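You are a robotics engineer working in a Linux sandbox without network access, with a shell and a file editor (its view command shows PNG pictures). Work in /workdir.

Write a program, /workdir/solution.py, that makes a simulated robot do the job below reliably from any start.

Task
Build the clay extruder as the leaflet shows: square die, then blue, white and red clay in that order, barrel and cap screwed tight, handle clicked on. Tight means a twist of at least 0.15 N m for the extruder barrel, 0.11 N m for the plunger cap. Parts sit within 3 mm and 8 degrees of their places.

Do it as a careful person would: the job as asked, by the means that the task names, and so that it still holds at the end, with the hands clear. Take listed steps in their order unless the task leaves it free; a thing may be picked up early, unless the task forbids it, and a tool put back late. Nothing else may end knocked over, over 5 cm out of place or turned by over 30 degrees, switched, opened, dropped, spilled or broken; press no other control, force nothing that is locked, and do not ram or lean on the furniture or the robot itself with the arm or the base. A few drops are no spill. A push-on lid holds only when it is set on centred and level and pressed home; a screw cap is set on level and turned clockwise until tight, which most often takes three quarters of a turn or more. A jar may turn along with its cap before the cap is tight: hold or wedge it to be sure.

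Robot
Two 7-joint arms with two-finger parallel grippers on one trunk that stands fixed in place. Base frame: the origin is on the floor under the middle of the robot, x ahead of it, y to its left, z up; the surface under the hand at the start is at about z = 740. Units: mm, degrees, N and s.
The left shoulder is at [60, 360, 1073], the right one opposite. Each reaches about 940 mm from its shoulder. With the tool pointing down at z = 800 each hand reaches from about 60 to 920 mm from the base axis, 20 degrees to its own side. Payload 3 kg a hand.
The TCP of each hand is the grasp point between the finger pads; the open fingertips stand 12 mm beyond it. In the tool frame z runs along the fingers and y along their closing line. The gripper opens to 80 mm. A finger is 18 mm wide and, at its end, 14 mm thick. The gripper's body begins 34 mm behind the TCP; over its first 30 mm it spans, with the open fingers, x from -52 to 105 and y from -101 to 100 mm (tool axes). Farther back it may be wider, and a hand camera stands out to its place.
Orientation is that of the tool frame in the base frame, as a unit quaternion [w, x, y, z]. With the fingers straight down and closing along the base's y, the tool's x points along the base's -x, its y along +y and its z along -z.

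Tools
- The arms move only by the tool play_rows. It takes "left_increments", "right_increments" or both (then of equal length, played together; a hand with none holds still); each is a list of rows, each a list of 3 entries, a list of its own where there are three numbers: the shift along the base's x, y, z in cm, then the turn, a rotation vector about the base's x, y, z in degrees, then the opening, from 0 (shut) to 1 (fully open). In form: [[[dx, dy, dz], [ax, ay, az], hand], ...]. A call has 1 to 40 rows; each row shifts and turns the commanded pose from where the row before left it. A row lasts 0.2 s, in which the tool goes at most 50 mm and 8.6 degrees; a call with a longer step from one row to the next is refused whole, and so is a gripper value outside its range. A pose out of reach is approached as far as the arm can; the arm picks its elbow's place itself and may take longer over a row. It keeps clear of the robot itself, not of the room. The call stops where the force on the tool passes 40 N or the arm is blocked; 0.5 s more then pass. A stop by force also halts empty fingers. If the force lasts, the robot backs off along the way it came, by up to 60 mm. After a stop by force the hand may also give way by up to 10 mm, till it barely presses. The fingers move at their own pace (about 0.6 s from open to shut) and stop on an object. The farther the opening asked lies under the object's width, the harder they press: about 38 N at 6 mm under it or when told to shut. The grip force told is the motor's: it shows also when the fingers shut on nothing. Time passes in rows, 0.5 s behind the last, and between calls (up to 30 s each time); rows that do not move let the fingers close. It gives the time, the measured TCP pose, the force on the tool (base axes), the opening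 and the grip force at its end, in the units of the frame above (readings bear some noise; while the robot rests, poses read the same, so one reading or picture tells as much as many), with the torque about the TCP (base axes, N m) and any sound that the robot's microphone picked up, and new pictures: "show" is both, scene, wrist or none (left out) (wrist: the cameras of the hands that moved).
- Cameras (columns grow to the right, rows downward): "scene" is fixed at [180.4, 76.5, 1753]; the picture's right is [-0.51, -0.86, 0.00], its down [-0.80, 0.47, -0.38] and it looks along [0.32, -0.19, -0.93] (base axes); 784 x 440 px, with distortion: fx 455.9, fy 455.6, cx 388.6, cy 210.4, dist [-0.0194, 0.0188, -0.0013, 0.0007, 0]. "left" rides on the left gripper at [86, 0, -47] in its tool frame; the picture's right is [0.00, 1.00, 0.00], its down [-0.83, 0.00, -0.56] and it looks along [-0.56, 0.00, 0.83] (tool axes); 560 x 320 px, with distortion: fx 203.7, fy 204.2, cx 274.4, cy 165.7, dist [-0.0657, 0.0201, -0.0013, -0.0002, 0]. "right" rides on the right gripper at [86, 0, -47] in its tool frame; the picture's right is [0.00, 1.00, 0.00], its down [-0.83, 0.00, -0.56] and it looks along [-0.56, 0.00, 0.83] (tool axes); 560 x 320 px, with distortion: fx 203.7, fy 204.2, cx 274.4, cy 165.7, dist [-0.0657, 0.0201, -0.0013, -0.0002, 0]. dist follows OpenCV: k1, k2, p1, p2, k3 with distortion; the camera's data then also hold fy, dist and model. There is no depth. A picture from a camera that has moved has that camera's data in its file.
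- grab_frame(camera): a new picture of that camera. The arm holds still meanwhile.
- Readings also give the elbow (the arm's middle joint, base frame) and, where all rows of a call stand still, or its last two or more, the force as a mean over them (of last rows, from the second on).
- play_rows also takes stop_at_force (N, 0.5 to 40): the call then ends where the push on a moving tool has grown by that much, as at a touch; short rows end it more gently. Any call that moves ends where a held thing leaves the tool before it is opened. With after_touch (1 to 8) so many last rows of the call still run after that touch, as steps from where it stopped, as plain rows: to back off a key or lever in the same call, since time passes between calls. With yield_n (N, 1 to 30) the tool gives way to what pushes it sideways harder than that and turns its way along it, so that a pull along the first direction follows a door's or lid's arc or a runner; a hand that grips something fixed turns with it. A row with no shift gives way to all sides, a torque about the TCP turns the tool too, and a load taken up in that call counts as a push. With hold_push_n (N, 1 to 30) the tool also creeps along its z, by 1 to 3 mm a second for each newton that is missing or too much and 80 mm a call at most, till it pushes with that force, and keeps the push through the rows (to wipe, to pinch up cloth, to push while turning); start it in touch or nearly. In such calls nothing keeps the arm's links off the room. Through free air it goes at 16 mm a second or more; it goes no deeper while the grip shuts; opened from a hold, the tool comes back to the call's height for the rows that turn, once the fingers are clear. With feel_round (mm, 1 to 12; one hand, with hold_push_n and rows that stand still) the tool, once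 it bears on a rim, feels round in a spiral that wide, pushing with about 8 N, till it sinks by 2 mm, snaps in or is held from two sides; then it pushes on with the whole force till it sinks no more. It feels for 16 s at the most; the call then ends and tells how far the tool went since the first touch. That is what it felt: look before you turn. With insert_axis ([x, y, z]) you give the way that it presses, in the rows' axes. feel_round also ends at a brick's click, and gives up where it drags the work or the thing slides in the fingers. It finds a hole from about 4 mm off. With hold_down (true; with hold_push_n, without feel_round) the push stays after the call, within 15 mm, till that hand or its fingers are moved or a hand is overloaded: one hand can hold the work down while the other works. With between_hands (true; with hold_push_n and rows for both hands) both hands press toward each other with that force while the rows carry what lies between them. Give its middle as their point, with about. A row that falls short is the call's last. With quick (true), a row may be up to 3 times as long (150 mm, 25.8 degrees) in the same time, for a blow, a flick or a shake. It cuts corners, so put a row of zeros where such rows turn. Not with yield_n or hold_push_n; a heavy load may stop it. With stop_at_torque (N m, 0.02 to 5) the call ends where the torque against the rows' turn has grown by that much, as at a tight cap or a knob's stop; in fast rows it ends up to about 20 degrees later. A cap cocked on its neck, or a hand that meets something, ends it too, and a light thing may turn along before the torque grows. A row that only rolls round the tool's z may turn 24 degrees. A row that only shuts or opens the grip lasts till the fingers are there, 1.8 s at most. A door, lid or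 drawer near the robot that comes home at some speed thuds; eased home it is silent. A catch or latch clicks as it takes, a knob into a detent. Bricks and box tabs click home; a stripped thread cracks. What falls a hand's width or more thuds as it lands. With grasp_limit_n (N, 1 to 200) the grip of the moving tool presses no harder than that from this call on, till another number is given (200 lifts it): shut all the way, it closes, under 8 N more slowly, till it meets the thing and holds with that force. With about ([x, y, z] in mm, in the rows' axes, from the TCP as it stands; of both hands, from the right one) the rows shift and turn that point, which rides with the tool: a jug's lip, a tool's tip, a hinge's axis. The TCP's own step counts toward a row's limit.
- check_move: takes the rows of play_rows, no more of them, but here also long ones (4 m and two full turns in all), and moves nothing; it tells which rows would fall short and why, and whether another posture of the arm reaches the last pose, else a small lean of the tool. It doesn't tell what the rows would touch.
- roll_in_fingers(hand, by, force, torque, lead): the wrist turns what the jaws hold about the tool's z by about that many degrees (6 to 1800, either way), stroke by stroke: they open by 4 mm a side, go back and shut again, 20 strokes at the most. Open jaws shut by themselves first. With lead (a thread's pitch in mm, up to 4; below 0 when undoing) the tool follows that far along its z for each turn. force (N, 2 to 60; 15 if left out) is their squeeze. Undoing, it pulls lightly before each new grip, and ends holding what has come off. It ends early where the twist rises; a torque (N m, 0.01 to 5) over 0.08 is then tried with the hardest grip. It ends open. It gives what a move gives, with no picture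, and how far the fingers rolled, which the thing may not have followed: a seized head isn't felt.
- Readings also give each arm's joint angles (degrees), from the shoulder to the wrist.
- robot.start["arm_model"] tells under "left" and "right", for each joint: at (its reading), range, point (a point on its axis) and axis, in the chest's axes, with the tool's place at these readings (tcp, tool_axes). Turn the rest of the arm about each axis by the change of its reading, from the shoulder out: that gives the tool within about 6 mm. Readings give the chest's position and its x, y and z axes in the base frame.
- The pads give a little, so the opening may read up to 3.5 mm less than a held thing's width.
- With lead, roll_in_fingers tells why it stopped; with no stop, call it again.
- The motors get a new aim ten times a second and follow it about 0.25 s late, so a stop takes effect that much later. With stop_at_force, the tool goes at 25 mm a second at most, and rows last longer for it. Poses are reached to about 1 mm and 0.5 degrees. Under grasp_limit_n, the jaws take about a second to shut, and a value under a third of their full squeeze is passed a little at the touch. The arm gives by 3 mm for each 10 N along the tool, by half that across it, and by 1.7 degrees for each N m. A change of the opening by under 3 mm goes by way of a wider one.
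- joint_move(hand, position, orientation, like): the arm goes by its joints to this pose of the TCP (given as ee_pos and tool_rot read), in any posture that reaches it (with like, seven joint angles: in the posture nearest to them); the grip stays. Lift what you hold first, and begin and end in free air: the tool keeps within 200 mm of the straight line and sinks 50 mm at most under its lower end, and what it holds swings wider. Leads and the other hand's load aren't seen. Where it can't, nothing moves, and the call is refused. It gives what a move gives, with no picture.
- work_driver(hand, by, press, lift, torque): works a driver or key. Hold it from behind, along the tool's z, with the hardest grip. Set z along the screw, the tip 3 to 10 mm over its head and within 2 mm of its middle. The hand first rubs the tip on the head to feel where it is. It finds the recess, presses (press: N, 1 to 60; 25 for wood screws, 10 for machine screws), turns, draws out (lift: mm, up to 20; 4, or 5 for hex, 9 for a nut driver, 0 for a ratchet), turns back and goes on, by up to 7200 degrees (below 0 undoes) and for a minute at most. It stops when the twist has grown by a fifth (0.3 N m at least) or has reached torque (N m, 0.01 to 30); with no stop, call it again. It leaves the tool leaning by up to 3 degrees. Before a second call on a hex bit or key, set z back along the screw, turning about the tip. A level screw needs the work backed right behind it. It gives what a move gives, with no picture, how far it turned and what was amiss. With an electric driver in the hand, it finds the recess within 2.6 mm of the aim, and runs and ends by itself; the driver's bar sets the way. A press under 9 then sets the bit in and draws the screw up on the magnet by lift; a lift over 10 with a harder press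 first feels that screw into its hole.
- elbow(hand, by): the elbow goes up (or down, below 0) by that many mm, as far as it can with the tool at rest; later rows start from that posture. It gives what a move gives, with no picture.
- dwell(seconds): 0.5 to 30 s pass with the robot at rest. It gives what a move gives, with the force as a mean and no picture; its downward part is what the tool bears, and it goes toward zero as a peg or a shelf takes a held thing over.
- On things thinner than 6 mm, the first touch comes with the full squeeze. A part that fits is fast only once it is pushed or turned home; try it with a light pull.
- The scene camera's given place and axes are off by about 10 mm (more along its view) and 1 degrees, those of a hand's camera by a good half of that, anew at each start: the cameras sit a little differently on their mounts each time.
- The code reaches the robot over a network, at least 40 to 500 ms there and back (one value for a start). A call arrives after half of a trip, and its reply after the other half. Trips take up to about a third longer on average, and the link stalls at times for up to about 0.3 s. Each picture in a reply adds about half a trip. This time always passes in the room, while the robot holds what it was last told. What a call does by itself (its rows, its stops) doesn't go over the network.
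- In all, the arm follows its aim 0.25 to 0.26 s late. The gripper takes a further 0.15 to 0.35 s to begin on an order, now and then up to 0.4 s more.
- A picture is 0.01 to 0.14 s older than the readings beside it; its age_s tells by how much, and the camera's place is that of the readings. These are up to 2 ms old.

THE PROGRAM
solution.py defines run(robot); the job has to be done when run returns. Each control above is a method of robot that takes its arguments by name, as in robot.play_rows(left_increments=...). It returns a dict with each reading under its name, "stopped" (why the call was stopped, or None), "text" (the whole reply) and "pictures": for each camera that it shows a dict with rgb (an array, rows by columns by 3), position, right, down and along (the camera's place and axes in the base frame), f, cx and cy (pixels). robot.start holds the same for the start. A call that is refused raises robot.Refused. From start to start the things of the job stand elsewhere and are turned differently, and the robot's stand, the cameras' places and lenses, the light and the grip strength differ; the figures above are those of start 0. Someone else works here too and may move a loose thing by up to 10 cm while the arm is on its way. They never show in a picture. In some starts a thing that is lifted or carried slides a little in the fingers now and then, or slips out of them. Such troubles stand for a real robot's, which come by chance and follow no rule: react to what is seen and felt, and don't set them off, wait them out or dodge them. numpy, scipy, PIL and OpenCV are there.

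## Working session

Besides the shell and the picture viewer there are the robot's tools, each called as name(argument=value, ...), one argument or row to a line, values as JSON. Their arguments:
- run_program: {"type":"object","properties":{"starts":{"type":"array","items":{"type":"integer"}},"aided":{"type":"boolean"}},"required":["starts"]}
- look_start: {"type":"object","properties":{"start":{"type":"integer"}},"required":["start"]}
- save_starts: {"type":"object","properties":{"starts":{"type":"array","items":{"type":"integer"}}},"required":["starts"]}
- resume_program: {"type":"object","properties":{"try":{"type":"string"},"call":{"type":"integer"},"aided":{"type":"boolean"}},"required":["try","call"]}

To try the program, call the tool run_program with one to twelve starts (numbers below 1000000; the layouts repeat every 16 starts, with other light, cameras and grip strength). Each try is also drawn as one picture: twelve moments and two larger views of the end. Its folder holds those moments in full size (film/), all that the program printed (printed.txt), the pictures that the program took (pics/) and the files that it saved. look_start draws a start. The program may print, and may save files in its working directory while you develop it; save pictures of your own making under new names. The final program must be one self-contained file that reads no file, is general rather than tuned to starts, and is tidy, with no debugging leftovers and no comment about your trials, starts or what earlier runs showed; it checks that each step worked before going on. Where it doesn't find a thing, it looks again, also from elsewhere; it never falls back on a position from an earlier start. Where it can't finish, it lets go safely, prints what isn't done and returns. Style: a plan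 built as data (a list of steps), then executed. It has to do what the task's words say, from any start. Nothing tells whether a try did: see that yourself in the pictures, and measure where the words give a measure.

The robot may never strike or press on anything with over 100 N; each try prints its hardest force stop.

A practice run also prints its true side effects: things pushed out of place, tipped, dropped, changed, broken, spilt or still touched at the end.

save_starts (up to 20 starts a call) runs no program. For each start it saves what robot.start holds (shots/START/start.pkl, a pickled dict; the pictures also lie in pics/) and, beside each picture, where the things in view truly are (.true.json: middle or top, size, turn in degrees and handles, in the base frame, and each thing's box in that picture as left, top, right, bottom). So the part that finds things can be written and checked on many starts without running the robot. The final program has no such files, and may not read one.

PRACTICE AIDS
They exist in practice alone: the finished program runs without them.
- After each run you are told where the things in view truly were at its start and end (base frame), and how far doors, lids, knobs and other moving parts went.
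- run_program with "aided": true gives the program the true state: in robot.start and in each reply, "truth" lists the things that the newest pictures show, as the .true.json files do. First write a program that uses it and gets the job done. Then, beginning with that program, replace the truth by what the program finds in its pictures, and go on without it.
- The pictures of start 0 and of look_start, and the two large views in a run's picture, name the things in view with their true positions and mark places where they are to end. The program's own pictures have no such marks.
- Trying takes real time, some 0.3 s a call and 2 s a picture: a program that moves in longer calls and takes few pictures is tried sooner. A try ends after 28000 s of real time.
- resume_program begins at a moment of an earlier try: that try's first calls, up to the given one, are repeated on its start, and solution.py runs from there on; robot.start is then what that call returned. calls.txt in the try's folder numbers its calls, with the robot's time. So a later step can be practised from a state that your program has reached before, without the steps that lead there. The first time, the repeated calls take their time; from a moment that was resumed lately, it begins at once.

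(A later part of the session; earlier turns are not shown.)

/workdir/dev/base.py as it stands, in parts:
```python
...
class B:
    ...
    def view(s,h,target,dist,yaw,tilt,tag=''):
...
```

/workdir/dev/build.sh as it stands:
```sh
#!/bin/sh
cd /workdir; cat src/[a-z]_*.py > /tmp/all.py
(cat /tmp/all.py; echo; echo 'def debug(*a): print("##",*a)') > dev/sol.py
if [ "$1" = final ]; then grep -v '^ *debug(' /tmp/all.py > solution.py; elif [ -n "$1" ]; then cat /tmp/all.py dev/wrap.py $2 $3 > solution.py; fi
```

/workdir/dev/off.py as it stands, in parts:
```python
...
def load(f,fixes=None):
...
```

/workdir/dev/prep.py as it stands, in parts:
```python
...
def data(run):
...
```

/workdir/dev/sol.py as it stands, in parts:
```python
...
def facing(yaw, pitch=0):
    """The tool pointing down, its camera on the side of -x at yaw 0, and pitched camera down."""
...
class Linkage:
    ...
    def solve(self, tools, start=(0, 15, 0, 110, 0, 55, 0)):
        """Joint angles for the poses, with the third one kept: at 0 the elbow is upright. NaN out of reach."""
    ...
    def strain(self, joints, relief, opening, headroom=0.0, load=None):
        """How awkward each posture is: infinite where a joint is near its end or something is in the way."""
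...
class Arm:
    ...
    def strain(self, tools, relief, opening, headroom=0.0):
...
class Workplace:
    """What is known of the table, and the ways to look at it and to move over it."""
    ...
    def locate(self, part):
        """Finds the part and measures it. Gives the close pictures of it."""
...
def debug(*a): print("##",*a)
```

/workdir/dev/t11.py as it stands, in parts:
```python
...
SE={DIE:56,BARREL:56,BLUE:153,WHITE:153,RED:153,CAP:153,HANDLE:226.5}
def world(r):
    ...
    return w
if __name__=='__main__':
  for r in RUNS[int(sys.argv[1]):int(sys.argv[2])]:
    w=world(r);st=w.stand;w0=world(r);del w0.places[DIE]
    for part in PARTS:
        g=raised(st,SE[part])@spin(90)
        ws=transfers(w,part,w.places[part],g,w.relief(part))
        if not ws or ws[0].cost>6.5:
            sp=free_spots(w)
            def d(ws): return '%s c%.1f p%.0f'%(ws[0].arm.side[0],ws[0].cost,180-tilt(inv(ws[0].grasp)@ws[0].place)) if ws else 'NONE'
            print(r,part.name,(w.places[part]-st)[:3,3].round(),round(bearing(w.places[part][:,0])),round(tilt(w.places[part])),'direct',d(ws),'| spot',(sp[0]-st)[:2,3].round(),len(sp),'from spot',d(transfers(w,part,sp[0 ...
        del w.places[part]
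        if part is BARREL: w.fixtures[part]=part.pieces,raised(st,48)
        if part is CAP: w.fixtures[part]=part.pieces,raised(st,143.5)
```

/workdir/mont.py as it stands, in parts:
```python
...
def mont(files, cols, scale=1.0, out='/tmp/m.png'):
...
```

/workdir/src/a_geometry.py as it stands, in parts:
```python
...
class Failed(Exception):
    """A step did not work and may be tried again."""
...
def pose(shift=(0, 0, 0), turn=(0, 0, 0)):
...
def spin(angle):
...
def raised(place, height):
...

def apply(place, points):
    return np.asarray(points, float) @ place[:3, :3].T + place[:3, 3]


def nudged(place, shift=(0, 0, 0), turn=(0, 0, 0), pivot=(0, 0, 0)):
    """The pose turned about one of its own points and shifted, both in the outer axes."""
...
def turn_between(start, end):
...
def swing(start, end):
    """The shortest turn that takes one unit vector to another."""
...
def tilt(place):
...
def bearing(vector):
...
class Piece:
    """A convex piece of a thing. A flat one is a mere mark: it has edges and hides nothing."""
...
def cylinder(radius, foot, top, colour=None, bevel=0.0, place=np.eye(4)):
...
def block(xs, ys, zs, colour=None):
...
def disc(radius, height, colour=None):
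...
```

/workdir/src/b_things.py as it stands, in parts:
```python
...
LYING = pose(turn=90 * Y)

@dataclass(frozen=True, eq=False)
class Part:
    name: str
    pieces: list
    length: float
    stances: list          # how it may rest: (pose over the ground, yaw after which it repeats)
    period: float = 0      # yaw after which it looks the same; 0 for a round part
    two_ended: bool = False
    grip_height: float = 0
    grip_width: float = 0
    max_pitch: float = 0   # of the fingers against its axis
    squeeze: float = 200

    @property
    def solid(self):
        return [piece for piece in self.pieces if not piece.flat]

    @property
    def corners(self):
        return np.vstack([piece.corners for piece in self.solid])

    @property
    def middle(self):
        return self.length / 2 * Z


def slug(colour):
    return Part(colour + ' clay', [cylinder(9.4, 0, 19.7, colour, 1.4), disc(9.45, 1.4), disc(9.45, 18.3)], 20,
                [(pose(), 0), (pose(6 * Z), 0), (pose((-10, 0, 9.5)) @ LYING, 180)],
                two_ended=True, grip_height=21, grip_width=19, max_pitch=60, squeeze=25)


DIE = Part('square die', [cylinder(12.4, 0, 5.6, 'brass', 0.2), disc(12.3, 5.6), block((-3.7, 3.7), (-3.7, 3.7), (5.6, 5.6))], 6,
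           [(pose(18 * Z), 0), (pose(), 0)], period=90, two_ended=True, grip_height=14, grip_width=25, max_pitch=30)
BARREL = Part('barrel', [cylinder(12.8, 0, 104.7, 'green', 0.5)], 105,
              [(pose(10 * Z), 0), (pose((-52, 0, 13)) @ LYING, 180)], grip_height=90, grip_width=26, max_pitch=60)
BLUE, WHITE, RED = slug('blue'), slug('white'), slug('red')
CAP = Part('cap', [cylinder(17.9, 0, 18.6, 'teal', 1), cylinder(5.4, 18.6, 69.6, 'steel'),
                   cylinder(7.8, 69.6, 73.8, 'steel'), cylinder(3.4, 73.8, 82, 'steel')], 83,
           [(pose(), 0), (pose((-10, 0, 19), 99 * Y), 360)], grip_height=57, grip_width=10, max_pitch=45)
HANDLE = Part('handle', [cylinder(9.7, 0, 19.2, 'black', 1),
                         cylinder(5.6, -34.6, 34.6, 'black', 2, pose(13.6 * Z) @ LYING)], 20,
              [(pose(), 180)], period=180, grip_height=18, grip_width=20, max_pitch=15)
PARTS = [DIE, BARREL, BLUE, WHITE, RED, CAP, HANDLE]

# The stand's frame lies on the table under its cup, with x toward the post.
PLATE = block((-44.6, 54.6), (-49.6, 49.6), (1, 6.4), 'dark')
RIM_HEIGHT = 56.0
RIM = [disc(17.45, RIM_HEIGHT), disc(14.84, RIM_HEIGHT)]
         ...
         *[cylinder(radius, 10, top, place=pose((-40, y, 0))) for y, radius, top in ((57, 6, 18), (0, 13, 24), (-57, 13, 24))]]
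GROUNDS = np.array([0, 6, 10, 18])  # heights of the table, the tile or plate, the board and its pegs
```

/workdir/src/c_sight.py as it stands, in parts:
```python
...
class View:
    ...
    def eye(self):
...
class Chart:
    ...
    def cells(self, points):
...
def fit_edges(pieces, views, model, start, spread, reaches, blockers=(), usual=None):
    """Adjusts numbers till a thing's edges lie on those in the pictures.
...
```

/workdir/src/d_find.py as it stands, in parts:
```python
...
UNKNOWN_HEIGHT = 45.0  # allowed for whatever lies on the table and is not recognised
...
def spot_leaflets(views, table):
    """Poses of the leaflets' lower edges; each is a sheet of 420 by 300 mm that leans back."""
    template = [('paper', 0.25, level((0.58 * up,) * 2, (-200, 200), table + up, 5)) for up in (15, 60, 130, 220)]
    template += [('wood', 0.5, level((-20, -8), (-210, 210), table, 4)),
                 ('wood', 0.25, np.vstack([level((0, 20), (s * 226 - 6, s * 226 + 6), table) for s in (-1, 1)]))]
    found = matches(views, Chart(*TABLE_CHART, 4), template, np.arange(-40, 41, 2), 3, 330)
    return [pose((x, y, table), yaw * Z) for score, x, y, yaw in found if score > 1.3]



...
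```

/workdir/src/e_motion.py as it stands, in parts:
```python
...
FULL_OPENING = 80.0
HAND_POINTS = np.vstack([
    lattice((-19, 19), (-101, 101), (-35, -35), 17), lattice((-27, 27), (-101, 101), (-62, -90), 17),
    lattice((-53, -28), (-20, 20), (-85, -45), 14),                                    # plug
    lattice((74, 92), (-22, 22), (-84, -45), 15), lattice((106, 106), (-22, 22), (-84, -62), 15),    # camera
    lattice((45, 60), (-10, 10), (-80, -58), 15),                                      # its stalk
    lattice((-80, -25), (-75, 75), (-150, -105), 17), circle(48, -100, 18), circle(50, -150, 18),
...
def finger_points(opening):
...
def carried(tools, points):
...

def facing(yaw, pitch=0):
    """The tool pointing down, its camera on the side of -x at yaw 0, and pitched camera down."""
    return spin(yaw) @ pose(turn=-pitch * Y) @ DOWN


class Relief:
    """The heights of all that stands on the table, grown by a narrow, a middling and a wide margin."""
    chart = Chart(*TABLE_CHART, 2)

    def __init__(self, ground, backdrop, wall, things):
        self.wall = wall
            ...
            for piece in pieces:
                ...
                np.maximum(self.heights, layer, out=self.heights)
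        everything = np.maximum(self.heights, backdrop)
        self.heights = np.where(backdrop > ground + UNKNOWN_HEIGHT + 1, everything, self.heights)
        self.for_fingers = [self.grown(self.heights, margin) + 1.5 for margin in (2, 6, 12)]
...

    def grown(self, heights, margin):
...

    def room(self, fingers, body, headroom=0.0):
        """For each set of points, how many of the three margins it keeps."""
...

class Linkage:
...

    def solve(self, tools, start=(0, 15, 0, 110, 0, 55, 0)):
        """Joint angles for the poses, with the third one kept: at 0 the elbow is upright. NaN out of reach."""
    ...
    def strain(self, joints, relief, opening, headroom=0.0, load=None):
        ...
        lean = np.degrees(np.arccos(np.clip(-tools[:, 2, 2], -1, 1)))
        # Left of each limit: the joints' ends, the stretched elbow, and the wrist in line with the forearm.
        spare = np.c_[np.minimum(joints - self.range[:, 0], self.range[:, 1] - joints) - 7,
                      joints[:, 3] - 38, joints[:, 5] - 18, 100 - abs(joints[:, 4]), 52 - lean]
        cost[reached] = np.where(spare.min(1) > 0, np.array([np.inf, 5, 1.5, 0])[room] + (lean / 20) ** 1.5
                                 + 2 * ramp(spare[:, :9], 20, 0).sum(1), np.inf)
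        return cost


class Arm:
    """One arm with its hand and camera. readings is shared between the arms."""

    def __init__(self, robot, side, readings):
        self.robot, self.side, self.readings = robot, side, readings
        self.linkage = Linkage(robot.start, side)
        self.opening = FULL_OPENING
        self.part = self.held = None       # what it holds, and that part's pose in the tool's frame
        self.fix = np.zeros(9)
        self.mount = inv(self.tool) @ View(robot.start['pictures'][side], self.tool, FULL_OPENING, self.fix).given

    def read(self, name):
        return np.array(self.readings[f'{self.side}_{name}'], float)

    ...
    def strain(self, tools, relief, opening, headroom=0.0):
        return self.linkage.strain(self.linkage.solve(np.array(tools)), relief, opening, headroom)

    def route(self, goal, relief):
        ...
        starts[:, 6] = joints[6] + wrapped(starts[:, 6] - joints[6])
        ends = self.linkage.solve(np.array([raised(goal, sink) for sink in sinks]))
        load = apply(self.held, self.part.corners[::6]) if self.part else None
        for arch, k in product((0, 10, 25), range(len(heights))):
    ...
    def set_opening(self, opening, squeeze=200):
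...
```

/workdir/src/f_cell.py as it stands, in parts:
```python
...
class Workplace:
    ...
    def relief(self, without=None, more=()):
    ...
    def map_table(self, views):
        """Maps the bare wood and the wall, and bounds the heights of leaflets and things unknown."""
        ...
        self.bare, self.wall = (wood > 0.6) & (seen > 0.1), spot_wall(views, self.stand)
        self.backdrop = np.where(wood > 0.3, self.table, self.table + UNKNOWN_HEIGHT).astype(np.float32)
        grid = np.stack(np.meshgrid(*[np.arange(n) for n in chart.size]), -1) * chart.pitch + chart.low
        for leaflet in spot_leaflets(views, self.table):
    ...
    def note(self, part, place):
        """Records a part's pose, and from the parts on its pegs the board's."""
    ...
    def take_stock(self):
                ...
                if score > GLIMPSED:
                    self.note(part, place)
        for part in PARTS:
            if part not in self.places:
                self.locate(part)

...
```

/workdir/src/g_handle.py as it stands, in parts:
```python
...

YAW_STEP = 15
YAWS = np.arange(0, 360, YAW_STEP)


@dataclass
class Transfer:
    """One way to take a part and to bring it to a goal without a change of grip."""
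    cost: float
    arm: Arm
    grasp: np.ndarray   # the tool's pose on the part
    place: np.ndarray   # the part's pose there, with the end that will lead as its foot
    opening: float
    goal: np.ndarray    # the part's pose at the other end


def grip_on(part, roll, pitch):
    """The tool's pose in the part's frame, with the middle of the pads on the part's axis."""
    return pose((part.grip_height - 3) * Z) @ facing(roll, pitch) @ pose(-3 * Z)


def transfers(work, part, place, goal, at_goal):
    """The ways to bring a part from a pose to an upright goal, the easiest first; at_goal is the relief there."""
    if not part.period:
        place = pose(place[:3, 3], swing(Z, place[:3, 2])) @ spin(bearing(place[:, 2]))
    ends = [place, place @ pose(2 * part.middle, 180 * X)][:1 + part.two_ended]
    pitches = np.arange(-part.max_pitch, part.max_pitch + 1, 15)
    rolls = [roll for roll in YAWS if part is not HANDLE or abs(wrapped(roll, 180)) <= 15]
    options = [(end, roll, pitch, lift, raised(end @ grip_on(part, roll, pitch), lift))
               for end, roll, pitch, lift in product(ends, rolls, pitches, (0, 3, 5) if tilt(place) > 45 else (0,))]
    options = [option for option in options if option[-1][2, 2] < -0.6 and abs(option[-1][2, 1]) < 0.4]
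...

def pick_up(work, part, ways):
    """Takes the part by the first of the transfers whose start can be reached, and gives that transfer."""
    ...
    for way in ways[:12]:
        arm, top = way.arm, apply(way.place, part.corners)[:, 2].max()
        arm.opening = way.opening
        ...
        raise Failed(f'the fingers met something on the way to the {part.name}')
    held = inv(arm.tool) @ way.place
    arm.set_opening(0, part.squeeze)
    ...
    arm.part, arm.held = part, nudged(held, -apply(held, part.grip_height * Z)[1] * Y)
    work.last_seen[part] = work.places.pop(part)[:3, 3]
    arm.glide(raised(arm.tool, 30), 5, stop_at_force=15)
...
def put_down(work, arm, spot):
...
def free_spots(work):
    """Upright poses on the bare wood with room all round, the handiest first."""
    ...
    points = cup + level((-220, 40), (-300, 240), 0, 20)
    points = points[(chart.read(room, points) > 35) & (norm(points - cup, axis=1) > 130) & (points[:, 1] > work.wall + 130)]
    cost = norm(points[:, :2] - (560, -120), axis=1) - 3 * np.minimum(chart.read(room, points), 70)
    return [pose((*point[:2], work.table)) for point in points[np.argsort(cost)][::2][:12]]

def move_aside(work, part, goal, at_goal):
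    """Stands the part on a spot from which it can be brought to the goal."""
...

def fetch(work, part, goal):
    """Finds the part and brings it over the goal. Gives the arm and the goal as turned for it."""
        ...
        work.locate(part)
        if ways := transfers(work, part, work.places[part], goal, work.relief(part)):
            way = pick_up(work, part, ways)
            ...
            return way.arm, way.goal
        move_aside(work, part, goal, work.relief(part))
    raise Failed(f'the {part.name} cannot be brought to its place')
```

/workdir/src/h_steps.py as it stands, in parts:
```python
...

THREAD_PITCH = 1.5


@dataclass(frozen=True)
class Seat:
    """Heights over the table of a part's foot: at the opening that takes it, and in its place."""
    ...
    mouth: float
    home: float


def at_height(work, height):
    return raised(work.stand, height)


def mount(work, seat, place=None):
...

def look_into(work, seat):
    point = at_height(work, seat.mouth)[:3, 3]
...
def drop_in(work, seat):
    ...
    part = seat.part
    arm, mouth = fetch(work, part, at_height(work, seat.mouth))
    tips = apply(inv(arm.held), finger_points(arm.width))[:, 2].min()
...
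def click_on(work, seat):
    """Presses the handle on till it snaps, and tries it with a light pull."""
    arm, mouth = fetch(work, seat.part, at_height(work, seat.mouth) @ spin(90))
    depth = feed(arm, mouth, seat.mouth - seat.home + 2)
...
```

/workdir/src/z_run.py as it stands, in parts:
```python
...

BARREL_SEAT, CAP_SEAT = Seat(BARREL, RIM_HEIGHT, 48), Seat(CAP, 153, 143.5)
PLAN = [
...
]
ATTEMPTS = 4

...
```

```bash
cd /workdir; python - <<'E'
p='/workdir/src/f_cell.py';s=open(p).read()
s=s.replace("""        self.backdrop = np.where(wood > 0.3, self.table, self.table + UNKNOWN_HEIGHT).astype(np.float32)
""","""        known = self.relief().grown(self.relief().own, 24) > self.table
        self.backdrop = np.where((wood > 0.3) | known, self.table, self.table + UNKNOWN_HEIGHT).astype(np.float32)
""")
s=s.replace("""                    self.note(part, place)
        for part in PARTS:
            if part not in self.places:""","""                    self.note(part, place)
        self.map_table(views)
        for part in PARTS:
            if part not in self.places:""")
open(p,'w').write(s)
p='/workdir/src/e_motion.py';s=open(p).read()
s=s.replace("""        everything = np.maximum(self.heights, backdrop)
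""","""        self.own = self.heights
        everything = np.maximum(self.heights, backdrop)
""")
open(p,'w').write(s)
p='/workdir/src/g_handle.py';s=open(p).read()
s=s.replace("(norm(points - cup, axis=1) > 130)","(norm(points - cup, axis=1) > 170)").replace("(560, -120)","(560, -250)")
open(p,'w').write(s)
E
dev/build.sh dev; rm /tmp/w_*; cd dev; (python t11.py 0 5 > /tmp/a.txt 2>&1 &  python t11.py 5 10 > /tmp/b.txt 2>&1; wait); cat /tmp/a.txt /tmp/b.txt
cat > t12.py <<'E'
from t11 import *
ims=[]
for r in ['013_start7','016_start18','016_start19','015_start10','016_start22','016_start25']:
    w=world(r);R=w.relief();h=np.maximum(R.heights,w.backdrop)-740
    im=cv2.applyColorMap((np.sqrt(h.clip(0)/280)*255).astype('u1'),cv2.COLORMAP_JET);im[R.chart.cells(np.array([0,w.wall]))[1]]=255
    ims.append(np.ascontiguousarray(im.transpose(1,0,2)[::-1,::-1]))
mont(ims,3,.9)
E
python t12.py
```

```text
013_start7 square die [  3. 291.  18.] 74 0 direct NONE | spot [-200. -120.] 12 from spot NONE | to spot now l c6.3 p15 | early l c6.3 p15
013_start7 cap [102.  60.  -0.] 21 0 direct r c9.9 p30 | spot [-200. -120.] 12 from spot r c1.3 p15 | to spot now r c10.1 p30 | early r c8.7 p30
015_start10 handle [ 119. -213.   -1.] 75 0 direct NONE | spot [-160. -180.] 12 from spot r c3.4 p15 | to spot now NONE | early NONE
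016_start17 blue clay [-53. -34.   3.] -1 22 direct r c8.1 p15 | spot [-140. -220.] 12 from spot l c1.3 p15 | to spot now r c8.8 p15 | early r c4.3 p15
016_start18 blue clay [115.  37.  -0.] -1 0 direct NONE | spot [-160. -220.] 12 from spot l c0.6 p0 | to spot now NONE | early r c10.3 p30
016_start18 handle [ -8. -69.  -0.] 163 0 direct NONE | spot [-160. -220.] 12 from spot l c0.9 p0 | to spot now NONE | early NONE
016_start19 blue clay [71. 10.  9.] 89 90 direct NONE | spot [-140. -220.] 12 from spot l c1.3 p15 | to spot now NONE | early NONE
016_start22 handle [ 106. -141.   -1.] 104 0 direct NONE | spot [-160. -220.] 12 from spot r c1.9 p15 | to spot now NONE | early NONE
016_start25 red clay [ -81. -271.    5.] 80 75 direct NONE | spot [-120. -140.] 12 from spot l c2.8 p15 | to spot now NONE | early NONE
016_start28 handle [  60. -108.   -0.] 34 0 direct l c9.8 p15 | spot [  40. -180.] 12 from spot r c1.9 p0 | to spot now NONE | early NONE
016_start31 handle [ 46. -93.  -0.] 84 0 direct l c9.3 p15 | spot [  20. -200.] 12 from spot r c1.5 p15 | to spot now l c10.3 p15 | early l c6.8 p15
```

View /tmp/m.png

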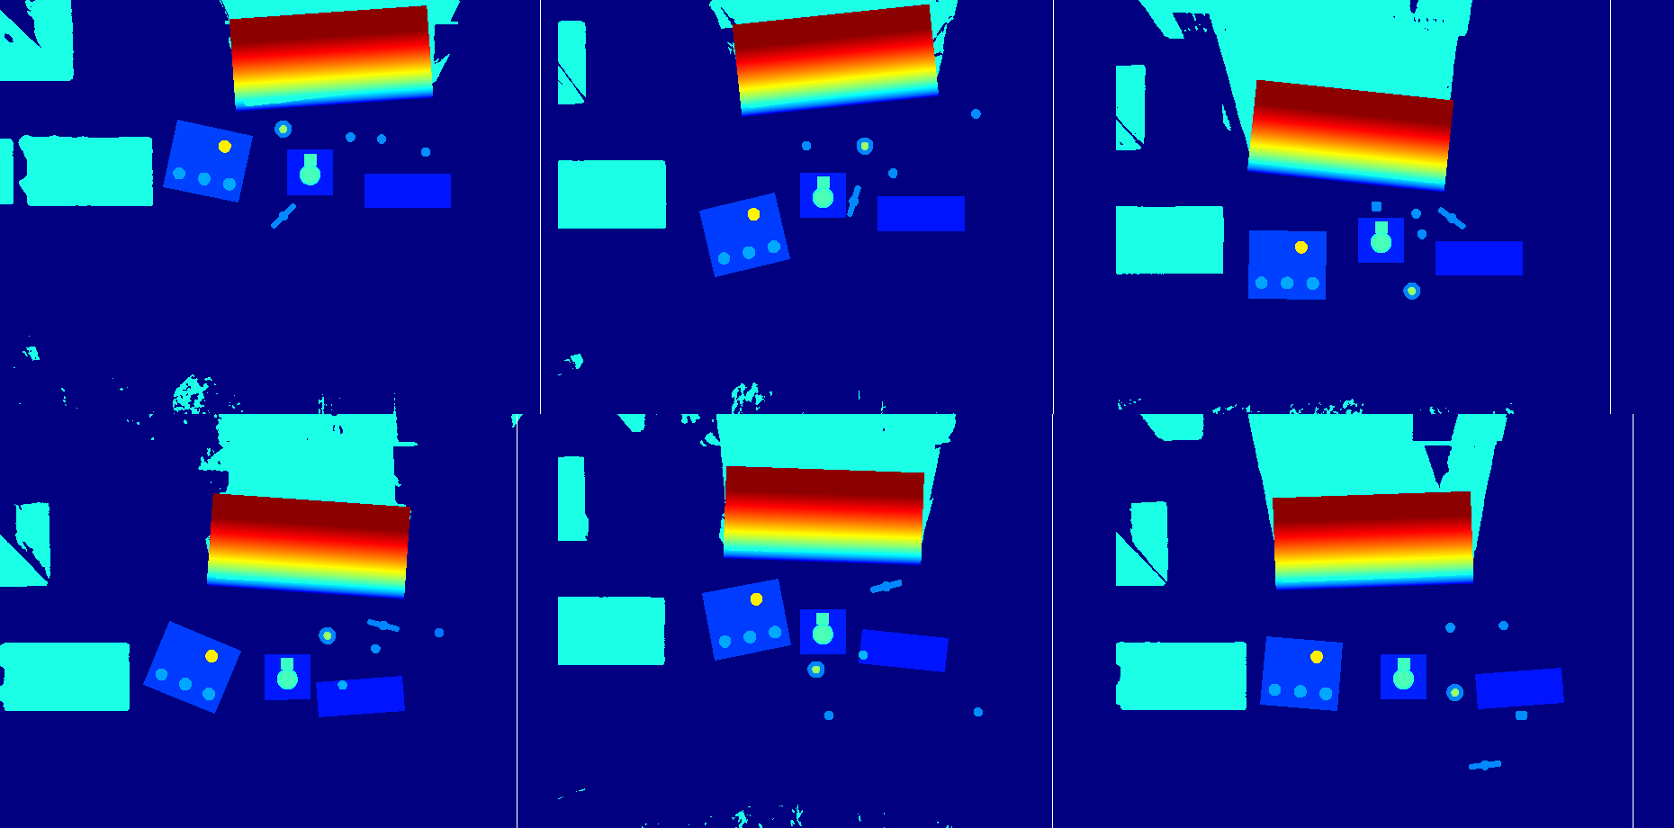

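```bash
cd /workdir/dev; cat > t13.py <<'E'
from t11 import *
w=world('013_start7');a=w.arms[0];R=w.relief()
print(a.linkage.range.T)
for p in [(560,-250,754),(470,-250,761),(470,-350,761),(400,-250,761),(350,-250,761),(620,-250,761)]:
  for pitch in(0,15):
    T=np.array([pose(p)@facing(y,pitch) for y in (0,90,180,270)]);J=a.linkage.solve(T)
    print(p,pitch,J[0].round(),J[:,6].round(),a.linkage.strain(J,R,49).round(1))
E
python t13.py
```

```text
[[-164.  -99. -164.    6. -164.  -33. -209.]
 [ 164.   99.  164.  174.  164.  179.  119.]]
(560, -250, 754) 0 [ 12.  31.   0. 132.  -0.  17.  12.] [  12.  -78. -168.  102.] [inf inf inf inf]
(560, -250, 754) 15 [nan nan nan nan nan nan nan] [  nan -119. -172.  133.] [inf inf inf inf]
(470, -250, 761) 0 [ 15.  22.   0. 149.  -0.   9.  15.] [  15.  -75. -165.  105.] [inf inf inf inf]
(470, -250, 761) 15 [ 22.  26.   0. 154.  22. -15.   0.] [   0. -132. -172. -217.] [inf inf 1.3 inf]
(470, -350, 761) 0 [  1.  21.   0. 151.  -0.   7.   1.] [   1.  -89. -179.   91.] [inf inf inf inf]
(470, -350, 761) 15 [  2.  25.   0. 158.   2. -18.   0.] [   0. -139. -179. -220.] [inf 2.6 1.4 inf]
(400, -250, 761) 0 [ 18.  18.   0. 160.  -0.   2.  18.] [  18.  -72. -162.  108.] [inf inf inf inf]
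(400, -250, 761) 15 [ 25.  23.   0. 165.  16. -23.   9.] [   9. -145. -173. -206.] [inf inf 2.5 inf]
(350, -250, 761) 0 [ 21.  15.   0. 168.   0.  -3.  21.] [  21.  -69. -159.  111.] [inf inf inf inf]
(350, -250, 761) 15 [ 29.  23.   0. 172.  15. -29.  15.] [  15. -156. -174. -197.] [inf inf 3.7 inf]
(620, -250, 761) 0 [ 11.  35.   0. 121.  -0.  24.  11.] [  11.  -79. -169.  101.] [1.4 1.4 1.4 2.3]
(620, -250, 761) 15 [  7.  35.   0. 127. -33.   3.  40.] [  40. -111. -172.  127.] [inf 1.8 0.6 inf]
```

```bash
cd /workdir; python - <<'E'
p='/workdir/src/e_motion.py';s=open(p).read()
s=s.replace("""        spare = np.c_[np.minimum(joints - self.range[:, 0], self.range[:, 1] - joints) - 7,
                      joints[:, 3] - 38, joints[:, 5] - 18, 100 - abs(joints[:, 4]), 52 - lean]
""","""        spare = np.c_[np.minimum(joints - self.range[:, 0], self.range[:, 1] - joints) - 7, joints[:, 3] - 38,
                      np.maximum(joints[:, 5] - 18, 8 - abs(joints[:, 4])), 100 - abs(joints[:, 4]), 52 - lean]
""").replace("and the wrist in line with the forearm.","and a sideways lean on a straight wrist.")
open(p,'w').write(s)

p='/workdir/src/b_things.py';s=open(p).read()
a=s.index('@dataclass');b=s.index('    @property')
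s=s[:a]+'''YAW_STEP = 15
YAWS = np.arange(0, 360, YAW_STEP)


@dataclass(frozen=True, eq=False)
class Grip:
    """A way to hold a part. The hand may turn to the rolls about the z of the pads' frame, and pitch."""
    pads: np.ndarray       # the frame of the pads' middle in the part's
    width: float
    rolls: tuple = tuple(YAWS)
    max_pitch: float = 45
    cost: float = 0

    def tool(self, roll, pitch):
        return self.pads @ facing(roll, pitch) @ pose(-3 * Z)


@dataclass(frozen=True, eq=False)
class Part:
    name: str
    length: float
    pieces: list
    stances: list          # how it may rest: (pose over the table, yaw after which it repeats)
    grips: list
    period: float = 0      # yaw after which it looks the same; 0 for a round part
    two_ended: bool = False
    squeeze: float = 200

'''+s[b:]
a=s.index('def slug');b=s.index('PARTS =')
s=s[:a]+'''def slug(colour):
    by_its_faces = Grip(pose((-3, 0, 10), -90 * Y) @ spin(-90), 20, (0, 180), cost=1)
    return Part(colour + ' clay', 20, [cylinder(9.4, 0, 19.7, colour, 1.4), disc(9.45, 1.4), disc(9.45, 18.3)],
                [(pose(), 0), (pose(6 * Z), 0), (pose((-10, 0, 9.5)) @ LYING, 180)],
                [Grip(pose(18 * Z), 19, max_pitch=60), by_its_faces], two_ended=True, squeeze=25)


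DIE = Part('square die', 6,
           [cylinder(12.4, 0, 5.6, 'brass', 0.2), disc(12.3, 5.6), block((-3.7, 3.7), (-3.7, 3.7), (5.6, 5.6))],
           [(pose(18 * Z), 0), (pose(), 0)], [Grip(pose(11 * Z), 25, max_pitch=30)], period=90, two_ended=True)
BARREL = Part('barrel', 105, [cylinder(12.8, 0, 104.7, 'green', 0.5)],
              [(pose(10 * Z), 0), (pose((-52, 0, 13)) @ LYING, 180)], [Grip(pose(87 * Z), 26, max_pitch=60)])
BLUE, WHITE, RED = slug('blue'), slug('white'), slug('red')
CAP = Part('cap', 83, [cylinder(17.9, 0, 18.6, 'teal', 1), cylinder(5.4, 18.6, 69.6, 'steel'),
                       cylinder(7.8, 69.6, 73.8, 'steel'), cylinder(3.4, 73.8, 82, 'steel')],
           [(pose(), 0), (pose((-10, 0, 19), 99 * Y), 360)], [Grip(pose(54 * Z), 10.5, max_pitch=60)])
HANDLE = Part('handle', 20,
              [cylinder(9.7, 0, 19.2, 'black', 1), cylinder(5.6, -34.6, 34.6, 'black', 2, pose(13.6 * Z) @ LYING)],
              [(pose(), 180)],
              [Grip(pose(15 * Z), 20, (0, 180), 15), Grip(pose(15 * Z), 20, (15, 165, 195, 345), 15, cost=2),
               Grip(pose(17 * Z), 70, (90, 270), cost=2.5)], period=180)
'''+s[b:]
s=s.replace("GROUNDS =","LEAFLET = [Piece(np.array([(0.58 * up, side, up) for up in (1.0, 265.0) for side in (-210, 210)]))]\nGROUNDS =")
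open(p,'w').write(s)

p='/workdir/src/e_motion.py';s=open(p).read()
a=s.index('def facing');b=s.index('class Relief');f=s[a:b];s=s[:a]+s[b:]
open(p,'w').write(s)
p='/workdir/src/a_geometry.py';s=open(p).read()
s=s.replace("def apply(place",f+"def apply(place")
open(p,'w').write(s)

p='/workdir/src/d_find.py';s=open(p).read()
s=s.replace("""    return [pose((x, y, table), yaw * Z) for score, x, y, yaw in found if score > 1.3]
""","""    return [fit_leaflet(views, pose((x, y, table), yaw * Z)) for score, x, y, yaw in found if score > 1.3]


def fit_leaflet(views, guess):
    def model(numbers, view):
        return nudged(guess, (*numbers[:2], 0), numbers[2] * Z), view.fix
    fits = [fit_edges(LEAFLET, views, model, (0, 0, yaw), np.array([20, 20, 10]), (8, 4, 2)) for yaw in (-6, 0, 6)]
    numbers, _ = max(fits, key=lambda fit: np.concatenate([[0], *fit[1].values()]).mean())
    return model(numbers, views[0])[0]
""")
open(p,'w').write(s)

p='/workdir/src/g_handle.py';s=open(p).read()
a=s.index('YAW_STEP = 15');b=s.index('def pick_up')
s=s[:a]+'''@dataclass
class Transfer:
    """One way to take a part and to bring it to a goal without a change of grip."""
    cost: float
    arm: Arm
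    grip: Grip
    opening: float
    grasp: np.ndarray      # the tool's pose on the part
    held: np.ndarray       # the part's pose in the tool's frame
    goal: np.ndarray


def transfers(arms, part, place, goal, at_start, at_goal):
    """The ways to bring a part from a pose to a goal, the easiest first, given the reliefs at both."""
    if not part.period:
        place = pose(place[:3, 3], swing(Z, place[:3, 2])) @ spin(bearing(place[:, 2]))
    ends = [place, place @ pose(2 * part.middle, 180 * X)][:1 + part.two_ended]
    turns = np.arange(0, 360, 180 if tilt(goal) > 45 else part.period or YAW_STEP)
    goals = np.array([nudged(goal, turn=turn * Z, pivot=part.middle) for turn in turns])
    found = []
    for grip in part.grips:
        pitches = np.arange(-grip.max_pitch, grip.max_pitch + 1, 7.5)
        options = [(raised(end @ grip.tool(roll, pitch), lift), end, lift) for end, roll, pitch, lift
                   in product(ends, grip.rolls, pitches, (0, 3, 5) if tilt(place) > 45 else (0,))]
        options = [option for option in options if option[0][2, 2] < -0.6 and abs(option[0][2, 1]) < 0.4]
        if not options:
            continue
        grasps, lifts = np.array([option[0] for option in options]), np.array([option[2] for option in options])
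        helds = inv(grasps) @ np.array([option[1] for option in options])
        releases = goals[None] @ inv(helds)[:, None]
        _, first, same = np.unique(releases.reshape(-1, 16).round(2) + 0.0, True, True, axis=0)
        releases = releases.reshape(-1, 4, 4)[first]
        twist = np.degrees(np.arccos(np.clip(np.einsum('gk,ok->og', goals[:, :3, 0], (grasps @ helds)[:, :3, 0]), -1, 1)))
        for arm in arms:
            openings = np.minimum(grip.width + np.array([24, 14]), FULL_OPENING)
            taking = np.array([arm.strain(grasps, at_start, opening) for opening in openings]) + [[0], [1]]
            giving = np.maximum(*[arm.strain(raised(releases, lift), at_goal, openings[1]) for lift in (12, 45)])
            costs = giving[same].reshape(twist.shape) + twist / 400
            totals = costs.min(1) + taking.min(0) + grip.cost + lifts / 3 + 6 * abs(grasps[:, 2, 1])
            found += [Transfer(totals[k], arm, grip, openings[taking[:, k].argmin()], grasps[k], helds[k],
                               goals[costs[k].argmin()]) for k in np.flatnonzero(totals < np.inf)]
    return sorted(found, key=lambda transfer: transfer.cost)


def check_grip(arm, part, width):
    if abs(arm.width - width + 1) > 3:
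        raise Failed(f'the fingers shut to {arm.width:.0f} mm, not on the {part.name}')


'''+s[b:]
s=s.replace("apply(way.place, part.corners)","apply(work.places[part], part.corners)")
a=s.index("    held = inv(arm.tool) @ way.place");b=s.index("    work.last_seen[part] = work.places.pop")
s=s[:a]+'''    offset = inv(arm.tool) @ way.grasp
    arm.set_opening(0, part.squeeze)
    check_grip(arm, part, way.grip.width)
    arm.part, arm.held = part, pose(offset[:3, 3] * (1, 0, 1), turn_between(pose(), offset) * Y) @ way.held
'''+s[b:]
a=s.index("def move_aside");b=s.index("def fetch")
s=s[:a]+'''def ways_aside(work, part, goal, later):
    """Transfers to a free spot from which the part can be brought to the goal, given the relief by then."""
    place, relief = work.places[part], work.relief(part)
    attitudes = [pose()] + [spin(yaw) @ part.stances[-1][0] for yaw in (0, 45, 90, 135) if part.two_ended and tilt(place) > 45]
    best, chosen = np.inf, []
    for spot, attitude in product(free_spots(work), attitudes):
        if ways := transfers(work.arms, part, place, spot @ attitude, relief, relief):
            onward = transfers(work.arms, part, spot @ attitude, goal, later, later)
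            if onward and ways[0].cost + onward[0].cost < best:
                best, chosen = ways[0].cost + onward[0].cost, ways
    return chosen


def move_aside(work, part, ways):
    if not ways:
        raise Failed(f'the {part.name} lies where it cannot be gripped')
    way = pick_up(work, part, ways)
    debug('aside', part.name, way.arm.side, round(way.cost, 1), way.goal[:3, 3].round(), round(tilt(way.goal)))
    put_down(work, way.arm, way.goal)


'''+s[b:]
s=s.replace("""        if ways := transfers(work, part, work.places[part], goal, work.relief(part)):""","""        relief = work.relief(part)
        if ways := transfers(work.arms, part, work.places[part], goal, relief, relief):""")
s=s.replace("move_aside(work, part, goal, work.relief(part))","move_aside(work, part, ways_aside(work, part, goal, relief))")
a=s.index("    cost = norm(points[:, :2] - (560");b=s.index("def ways_aside")
s=s[:a]+'''    spots = []
    for point in sorted(points, key=lambda point: norm(point[:2] - (600, -200)) - 3 * min(chart.read(room, point), 70)):
        if len(spots) < 5 and all(norm(point - other) > 70 for other in spots):
            spots.append(point)
    return [pose((*point[:2], work.table)) for point in spots]


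'''+s[b:]
open(p,'w').write(s)

p='/workdir/src/h_steps.py';s=open(p).read()
s=s.replace('''def look_into''','''def clear_the_way(work, seats):
    """Moves the parts aside that would be hard to take once the extruder stands tall beside them."""
    for number, seat in enumerate(seats[1:], 1):
        part, goal = seat.part, at_height(work, seat.mouth)
        built = [(earlier.part.pieces, at_height(work, earlier.home)) for earlier in seats[:number]]
        left = [(later.part.pieces, work.places[later.part]) for later in seats[number + 1:] if later.part in work.places]
        later = Relief(work.table, work.backdrop, work.wall, [*work.fixtures.values(), *built, *left])

        def cost():
            ways = transfers(work.arms, part, work.places[part], goal, later, later) if part in work.places else []
            return ways[0].cost if ways else np.inf

        if cost() > AWKWARD:
            work.locate(part)
            if cost() > AWKWARD and (ways := ways_aside(work, part, goal, later)) and ways[0].cost < cost() - 2:
                move_aside(work, part, ways)


def look_into''')
s=s.replace("THREAD_PITCH = 1.5\n","THREAD_PITCH = 1.5\nAWKWARD = 8  # the cost of a transfer with little room\n")
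s=s.replace("""    home: float


def at_height(work, height):
    return raised(work.stand, height)
""","""    home: float


def at_height(work, height):
    \"\"\"A pose on the stand's axis, with x along the stand's front edge.\"\"\"
    return raised(work.stand, height) @ spin(90)
""").replace("at_height(work, seat.mouth) @ spin(90))","at_height(work, seat.mouth))")
open(p,'w').write(s)
p='/workdir/src/z_run.py';s=open(p).read()
a=s.index("BARREL_SEAT,");b=s.index("ATTEMPTS =")
s=s[:a]+'''SEATS = {seat.part: seat for seat in [
    Seat(DIE, RIM_HEIGHT, 42), Seat(BARREL, RIM_HEIGHT, 48), Seat(BLUE, 153, 48), Seat(WHITE, 153, 68),
    Seat(RED, 153, 88), Seat(CAP, 153, 143.5), Seat(HANDLE, 226.5, 218)]}
PLAN = [
    ('find the stand and the parts', Workplace.take_stock),
    ('lay the square die in the cup', drop_in, SEATS[DIE]),
    ('clear the way', clear_the_way, [SEATS[part] for part in PARTS[1:]]),
    ('stand the barrel in the cup', set_on, SEATS[BARREL]),
    ('screw the barrel down', screw_down, SEATS[BARREL], 88, 26, 0.22),
    ('drop in the blue clay', drop_in, SEATS[BLUE]),
    ('drop in the white clay', drop_in, SEATS[WHITE]),
    ('drop in the red clay', drop_in, SEATS[RED]),
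    ('set the cap on the barrel', set_on, SEATS[CAP]),
    ('screw the cap down', screw_down, SEATS[CAP], 70.5, 16, 0.12),
    ('tighten the cap and the barrel', tighten, CAP, 14, 36, -45, 0.3),
    ('click the handle on', click_on, SEATS[HANDLE]),
]
'''+s[b:]
open(p,'w').write(s)
E
dev/build.sh dev; rm /tmp/w_*; cd dev; python - <<'E'
s=open('t11.py').read()
a=s.index("if __name__")
s=s[:a]+'''if __name__=='__main__':
  for r in RUNS[int(sys.argv[1]):int(sys.argv[2])]:
    w=world(r);st=w.stand;w0=world(r);del w0.places[DIE];o=[]
    def d(ws): return '%s c%.1f p%.0f w%d'%(ws[0].arm.side[0],ws[0].cost,180-tilt(ws[0].held),ws[0].grip.width) if ws else 'NONE'
    for part in PARTS:
        g=raised(st,SE[part])@spin(90);R=w.relief(part);t0=time.time()
        if 60<tilt(w.places[part])<85:
            p=w.places[part];m=apply(p,part.middle);w.places[part]=w0.places[part]=pose((*m[:2],749.5),bearing(p[:,2])*Z)@LYING@pose(-part.middle)
        ws=transfers(w.arms,part,w.places[part],g,R,R);o.append(d(ws));t1=time.time()
        if not ws or ws[0].cost>7:
            print(r,part.name,(w.places[part]-st)[:3,3].round(),round(bearing(w.places[part][:,0])),round(tilt(w.places[part])),'direct',d(ws),'| aside now',d(ways_aside(w,part,g,R)),'| early',d(ways_aside(w0,part,g,R)) if part is not DIE else '',round(t1-t0,1),round(time.time()-t1))
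        del w.places[part]
        if part is BARREL: w.fixtures[part]=part.pieces,raised(st,48)
        if part is CAP: w.fixtures[part]=part.pieces,raised(st,143.5)
    print(r,' | '.join(o))
'''
open('t11.py','w').write(s)
E
(python t11.py 0 5 > /tmp/a.txt 2>&1 &  python t11.py 5 10 > /tmp/b.txt 2>&1; wait); cat /tmp/a.txt /tmp/b.txt
cat > t12.py <<'E'
from t11 import *
import json
ims=[]
for r in RUNS[:10]:
    L,V,st=data(r);W=[v for v in V if not v.tag.startswith('part')]
    ls=spot_leaflets(W,740.);k=int(r.split('start')[1])%16
    T=[(t['centre'][:2],t['yaw']+90) for t in json.load(open(glob.glob('../shots/%d/pics/*scene.true.json'%k)[0])) if t['name']=='leaflet']
    print(r,[(apply(l,(96.5,0,0))[:2].round(),round(bearing(l[:,0]),1)) for l in ls],T)
E
python t12.py
```

```text
013_start7 l c4.9 p22 w25 | l c2.5 p22 w26 | r c5.5 p8 w19 | r c0.5 p7 w19 | r c0.0 p0 w19 | r c4.9 p22 w10 | r c2.3 p15 w20
015_start10 r c0.8 p0 w25 | r c0.0 p0 w26 | r c0.5 p7 w19 | r c0.8 p7 w19 | l c1.3 p15 w19 | r c0.4 p0 w10 | r c3.3 p0 w70
016_start17 blue clay [-53. -34.   3.] -1 22 direct r c8.1 p15 w19 | aside now r c8.2 p15 w19 | early r c3.9 p15 w19 0.4 8
016_start17 r c0.7 p7 w25 | l c0.0 p0 w26 | r c8.1 p15 w19 | r c1.5 p0 w19 | l c0.5 p7 w19 | r c0.0 p0 w10 | r c0.7 p8 w20
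016_start18 blue clay [115.  37.  -0.] -1 0 direct NONE | aside now NONE | early r c10.2 p22 w19 0.3 5
016_start18 handle [ -8. -69.  -0.] 163 0 direct r c11.5 p22 w70 | aside now r c12.3 p22 w70 | early r c10.3 p7 w70 0.1 3
016_start18 r c0.0 p0 w25 | r c0.0 p0 w26 | NONE | r c2.9 p15 w19 | r c1.3 p15 w19 | r c0.5 p7 w10 | r c11.5 p22 w70
016_start19 blue clay [71. 10.  9.] 89 90 direct NONE | aside now NONE | early NONE 1.3 28
016_start19 r c0.0 p0 w25 | r c0.0 p0 w26 | NONE | r c5.7 p7 w19 | r c5.3 p0 w19 | l c0.5 p7 w10 | r c2.1 p8 w20
016_start22 r c2.7 p7 w25 | l c0.5 p8 w26 | r c1.2 p7 w19 | l c2.0 p8 w19 | r c1.4 p0 w19 | r c2.2 p7 w10 | r c3.5 p8 w70
016_start25 red clay [ -81. -272.    9.] 90 90 direct NONE | aside now r c4.4 p90 w20 | early r c4.4 p90 w20 1.5 91
016_start25 r c1.1 p15 w25 | r c0.0 p0 w26 | r c0.5 p8 w19 | r c0.5 p7 w19 | NONE | l c0.0 p0 w10 | l c1.3 p15 w20
016_start27 r c0.0 p0 w25 | l c0.0 p0 w26 | r c1.5 p0 w19 | r c1.2 p0 w19 | r c1.2 p0 w19 | r c0.5 p7 w10 | r c0.0 p0 w20
016_start28 handle [  60. -108.   -0.] 34 0 direct r c8.8 p0 w70 | aside now r c10.0 p0 w70 | early r c6.5 p0 w70 0.2 3
016_start28 r c0.5 p8 w25 | r c0.0 p0 w26 | r c1.2 p0 w19 | r c0.7 p8 w19 | r c5.5 p7 w19 | l c0.0 p0 w10 | r c8.8 p0 w70
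016_start31 handle [ 46. -93.  -0.] 84 0 direct l c9.3 p15 w20 | aside now l c9.7 p15 w20 | early r c6.6 p7 w20 0.2 3
016_start31 r c0.6 p8 w25 | r c0.0 p0 w26 | r c1.6 p0 w19 | r c1.2 p0 w19 | l c0.0 p0 w19 | r c1.1 p7 w10 | l c9.3 p15 w20Traceback (most recent call last):
  File "/workdir/dev/t12.py", line 7, in <module>
    T=[(t['centre'][:2],t['yaw']+90) for t in json.load(open(glob.glob('../shots/%d/pics/*scene.true.json'%k)[0])) if t['name']=='leaflet']
                                                                                                                      ~^^^^^^^^
TypeError: string indices must be integers, not 'str'
```

```bash
cd /workdir; python - <<'E'
p='/workdir/src/e_motion.py';s=open(p).read()
s=s.replace("np.maximum(joints[:, 5] - 18, 8 - abs(joints[:, 4]))","np.maximum(abs(joints[:, 5]) - 12, 20 - abs(joints[:, 4]))")
s=s.replace('''    def solve(self, tools, start=(0, 15, 0, 110, 0, 55, 0)):''','''    def solve(self, tools, start=UPRIGHT):''')
s=s.replace("BALL = ","UPRIGHT = np.array([0, 15, 0, 110, 0, 55, 0.0])\nBALL = ")
s=s.replace('''        return cost


class Arm''','''        return cost

    def postures(self, tools, relief, opening, headroom=0.0):
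        """For each pose the least awkward posture, with the elbow upright or to a side, and its strain."""
        best, least = np.tile(UPRIGHT, (len(tools), 1)), np.full(len(tools), np.inf)
        open_ones = relief.room(carried(tools, finger_points(opening)), carried(tools, HAND_POINTS), headroom) > 0
        for third in (0, -22, 22):
            chosen = np.flatnonzero(open_ones & (least > 3))
            joints = self.solve(tools[chosen], UPRIGHT + third * np.eye(7)[2])
            cost = self.strain(joints, relief, opening, headroom) + abs(third) / 12
            better = cost < least[chosen]
            best[chosen[better]], least[chosen[better]] = joints[better], cost[better]
        return best, least


class Arm''')
s=s.replace("return self.linkage.strain(self.linkage.solve(np.array(tools)), relief, opening, headroom)","return self.linkage.postures(np.array(tools), relief, opening, headroom)[1]")
s=s.replace("""        ends = self.linkage.solve(np.array([raised(goal, sink) for sink in sinks]))
""","""        posture = self.linkage.postures((goal if beyond is None else beyond)[None], relief, self.opening)[0][0]
        ends = self.linkage.solve(np.array([raised(goal, sink) for sink in sinks]), posture)
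""".replace("(goal if beyond is None else beyond)","goal"))
open(p,'w').write(s)
p='/workdir/src/g_handle.py';s=open(p).read()
a=s.index("    best, chosen = np.inf, []");b=s.index("def move_aside")
s=s[:a]+'''    best, chosen = np.inf, []
    for spot, attitude in product(free_spots(work), attitudes):
        onward = transfers(work.arms, part, spot @ attitude, goal, later, later)
        if onward and (ways := transfers(work.arms, part, place, spot @ attitude, relief, relief)):
            if ways[0].cost + onward[0].cost < best:
                best, chosen = ways[0].cost + onward[0].cost, ways
            if onward[0].cost < 6:
                break
    return chosen


'''+s[b:]
s=s.replace("""        releases = releases.reshape(-1, 4, 4)[first]
""","""        releases = releases.reshape(-1, 4, 4)[first]
        if releases[:, 2, 2].min() > -0.6:
            continue
""")
open(p,'w').write(s)
E
dev/build.sh dev; cd dev; (python t11.py 0 5 > /tmp/a.txt 2>&1 &  python t11.py 5 10 > /tmp/b.txt 2>&1; wait); cat /tmp/a.txt /tmp/b.txt; sed -i "s/\[0\])) if t/[0]))['things'] if t/" t12.py; python t12.py
```

```text
013_start7 l c4.9 p22 w25 | l c2.5 p22 w26 | r c5.5 p8 w19 | r c0.5 p7 w19 | r c0.0 p0 w19 | r c4.9 p22 w10 | r c1.8 p15 w20
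015_start10 r c0.1 p0 w25 | l c0.0 p0 w26 | r c0.0 p0 w19 | r c0.0 p0 w19 | l c1.3 p15 w19 | r c0.0 p0 w10 | r c2.5 p0 w70
016_start17 r c0.7 p7 w25 | l c0.0 p0 w26 | r c7.0 p15 w19 | r c1.5 p0 w19 | l c0.5 p7 w19 | r c0.0 p0 w10 | r c0.2 p0 w20
016_start18 blue clay [115.  37.  -0.] -1 0 direct r c12.1 p22 w19 | aside now r c12.1 p22 w19 | early r c9.9 p30 w19 0.6 3
016_start18 handle [ -8. -69.  -0.] 163 0 direct r c10.7 p22 w70 | aside now r c11.1 p22 w70 | early r c9.2 p7 w70 0.3 2
016_start18 r c0.0 p0 w25 | r c0.0 p0 w26 | r c12.1 p22 w19 | r c2.6 p22 w19 | r c1.3 p15 w19 | r c0.5 p7 w10 | r c10.7 p22 w70
016_start19 blue clay [71. 10.  9.] 89 90 direct NONE | aside now NONE | early NONE 1.9 107
016_start19 r c0.0 p0 w25 | l c0.0 p0 w26 | NONE | r c5.0 p0 w19 | r c5.0 p0 w19 | r c0.0 p0 w10 | r c1.5 p8 w20
016_start22 r c2.7 p7 w25 | l c0.5 p8 w26 | r c0.0 p0 w19 | l c2.0 p8 w19 | r c0.2 p0 w19 | r c2.0 p7 w10 | r c3.0 p8 w70
016_start25 red clay [ -81. -272.    9.] 90 90 direct NONE | aside now r c2.8 p90 w20 | early r c2.8 p90 w20 2.1 120
016_start25 r c1.1 p15 w25 | r c0.0 p0 w26 | r c0.0 p0 w19 | r c0.0 p0 w19 | NONE | l c0.0 p0 w10 | l c1.3 p15 w20
016_start27 r c0.0 p0 w25 | l c0.0 p0 w26 | r c1.5 p0 w19 | r c0.0 p0 w19 | r c0.0 p0 w19 | r c0.0 p0 w10 | r c0.0 p0 w20
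016_start28 r c0.0 p0 w25 | r c0.0 p0 w26 | r c0.0 p0 w19 | r c0.5 p8 w19 | r c5.5 p7 w19 | l c0.0 p0 w10 | r c6.2 p0 w70
016_start31 handle [ 46. -93.  -0.] 84 0 direct l c7.8 p15 w20 | aside now r c9.9 p15 w20 | early r c5.2 p0 w20 0.4 2
016_start31 r c0.0 p0 w25 | r c0.0 p0 w26 | r c0.4 p0 w19 | r c0.0 p0 w19 | l c0.0 p0 w19 | r c0.0 p0 w10 | l c7.8 p15 w20
013_start7 [(array([1031., -183.]), np.float64(6.5))] []
015_start10 [(array([ 866., -132.]), np.float64(-3.3))] []
016_start17 [(array([897.,  61.]), np.float64(-6.6))] []
016_start18 [(array([1030.,  -60.]), np.float64(7.5))] []
016_start19 [(array([857.,  37.]), np.float64(-6.9))] []
016_start22 [(array([938., -25.]), np.float64(-0.8))] []
016_start25 [(array([876., -16.]), np.float64(1.9))] [([873.0, -16.0], 2.0)]
016_start27 [(array([972., -46.]), np.float64(-7.5))] []
016_start28 [(array([826., -61.]), np.float64(-8.9))] []
016_start31 [(array([ 811., -143.]), np.float64(7.2))] [([810.0, -144.0], 6.0)]
```

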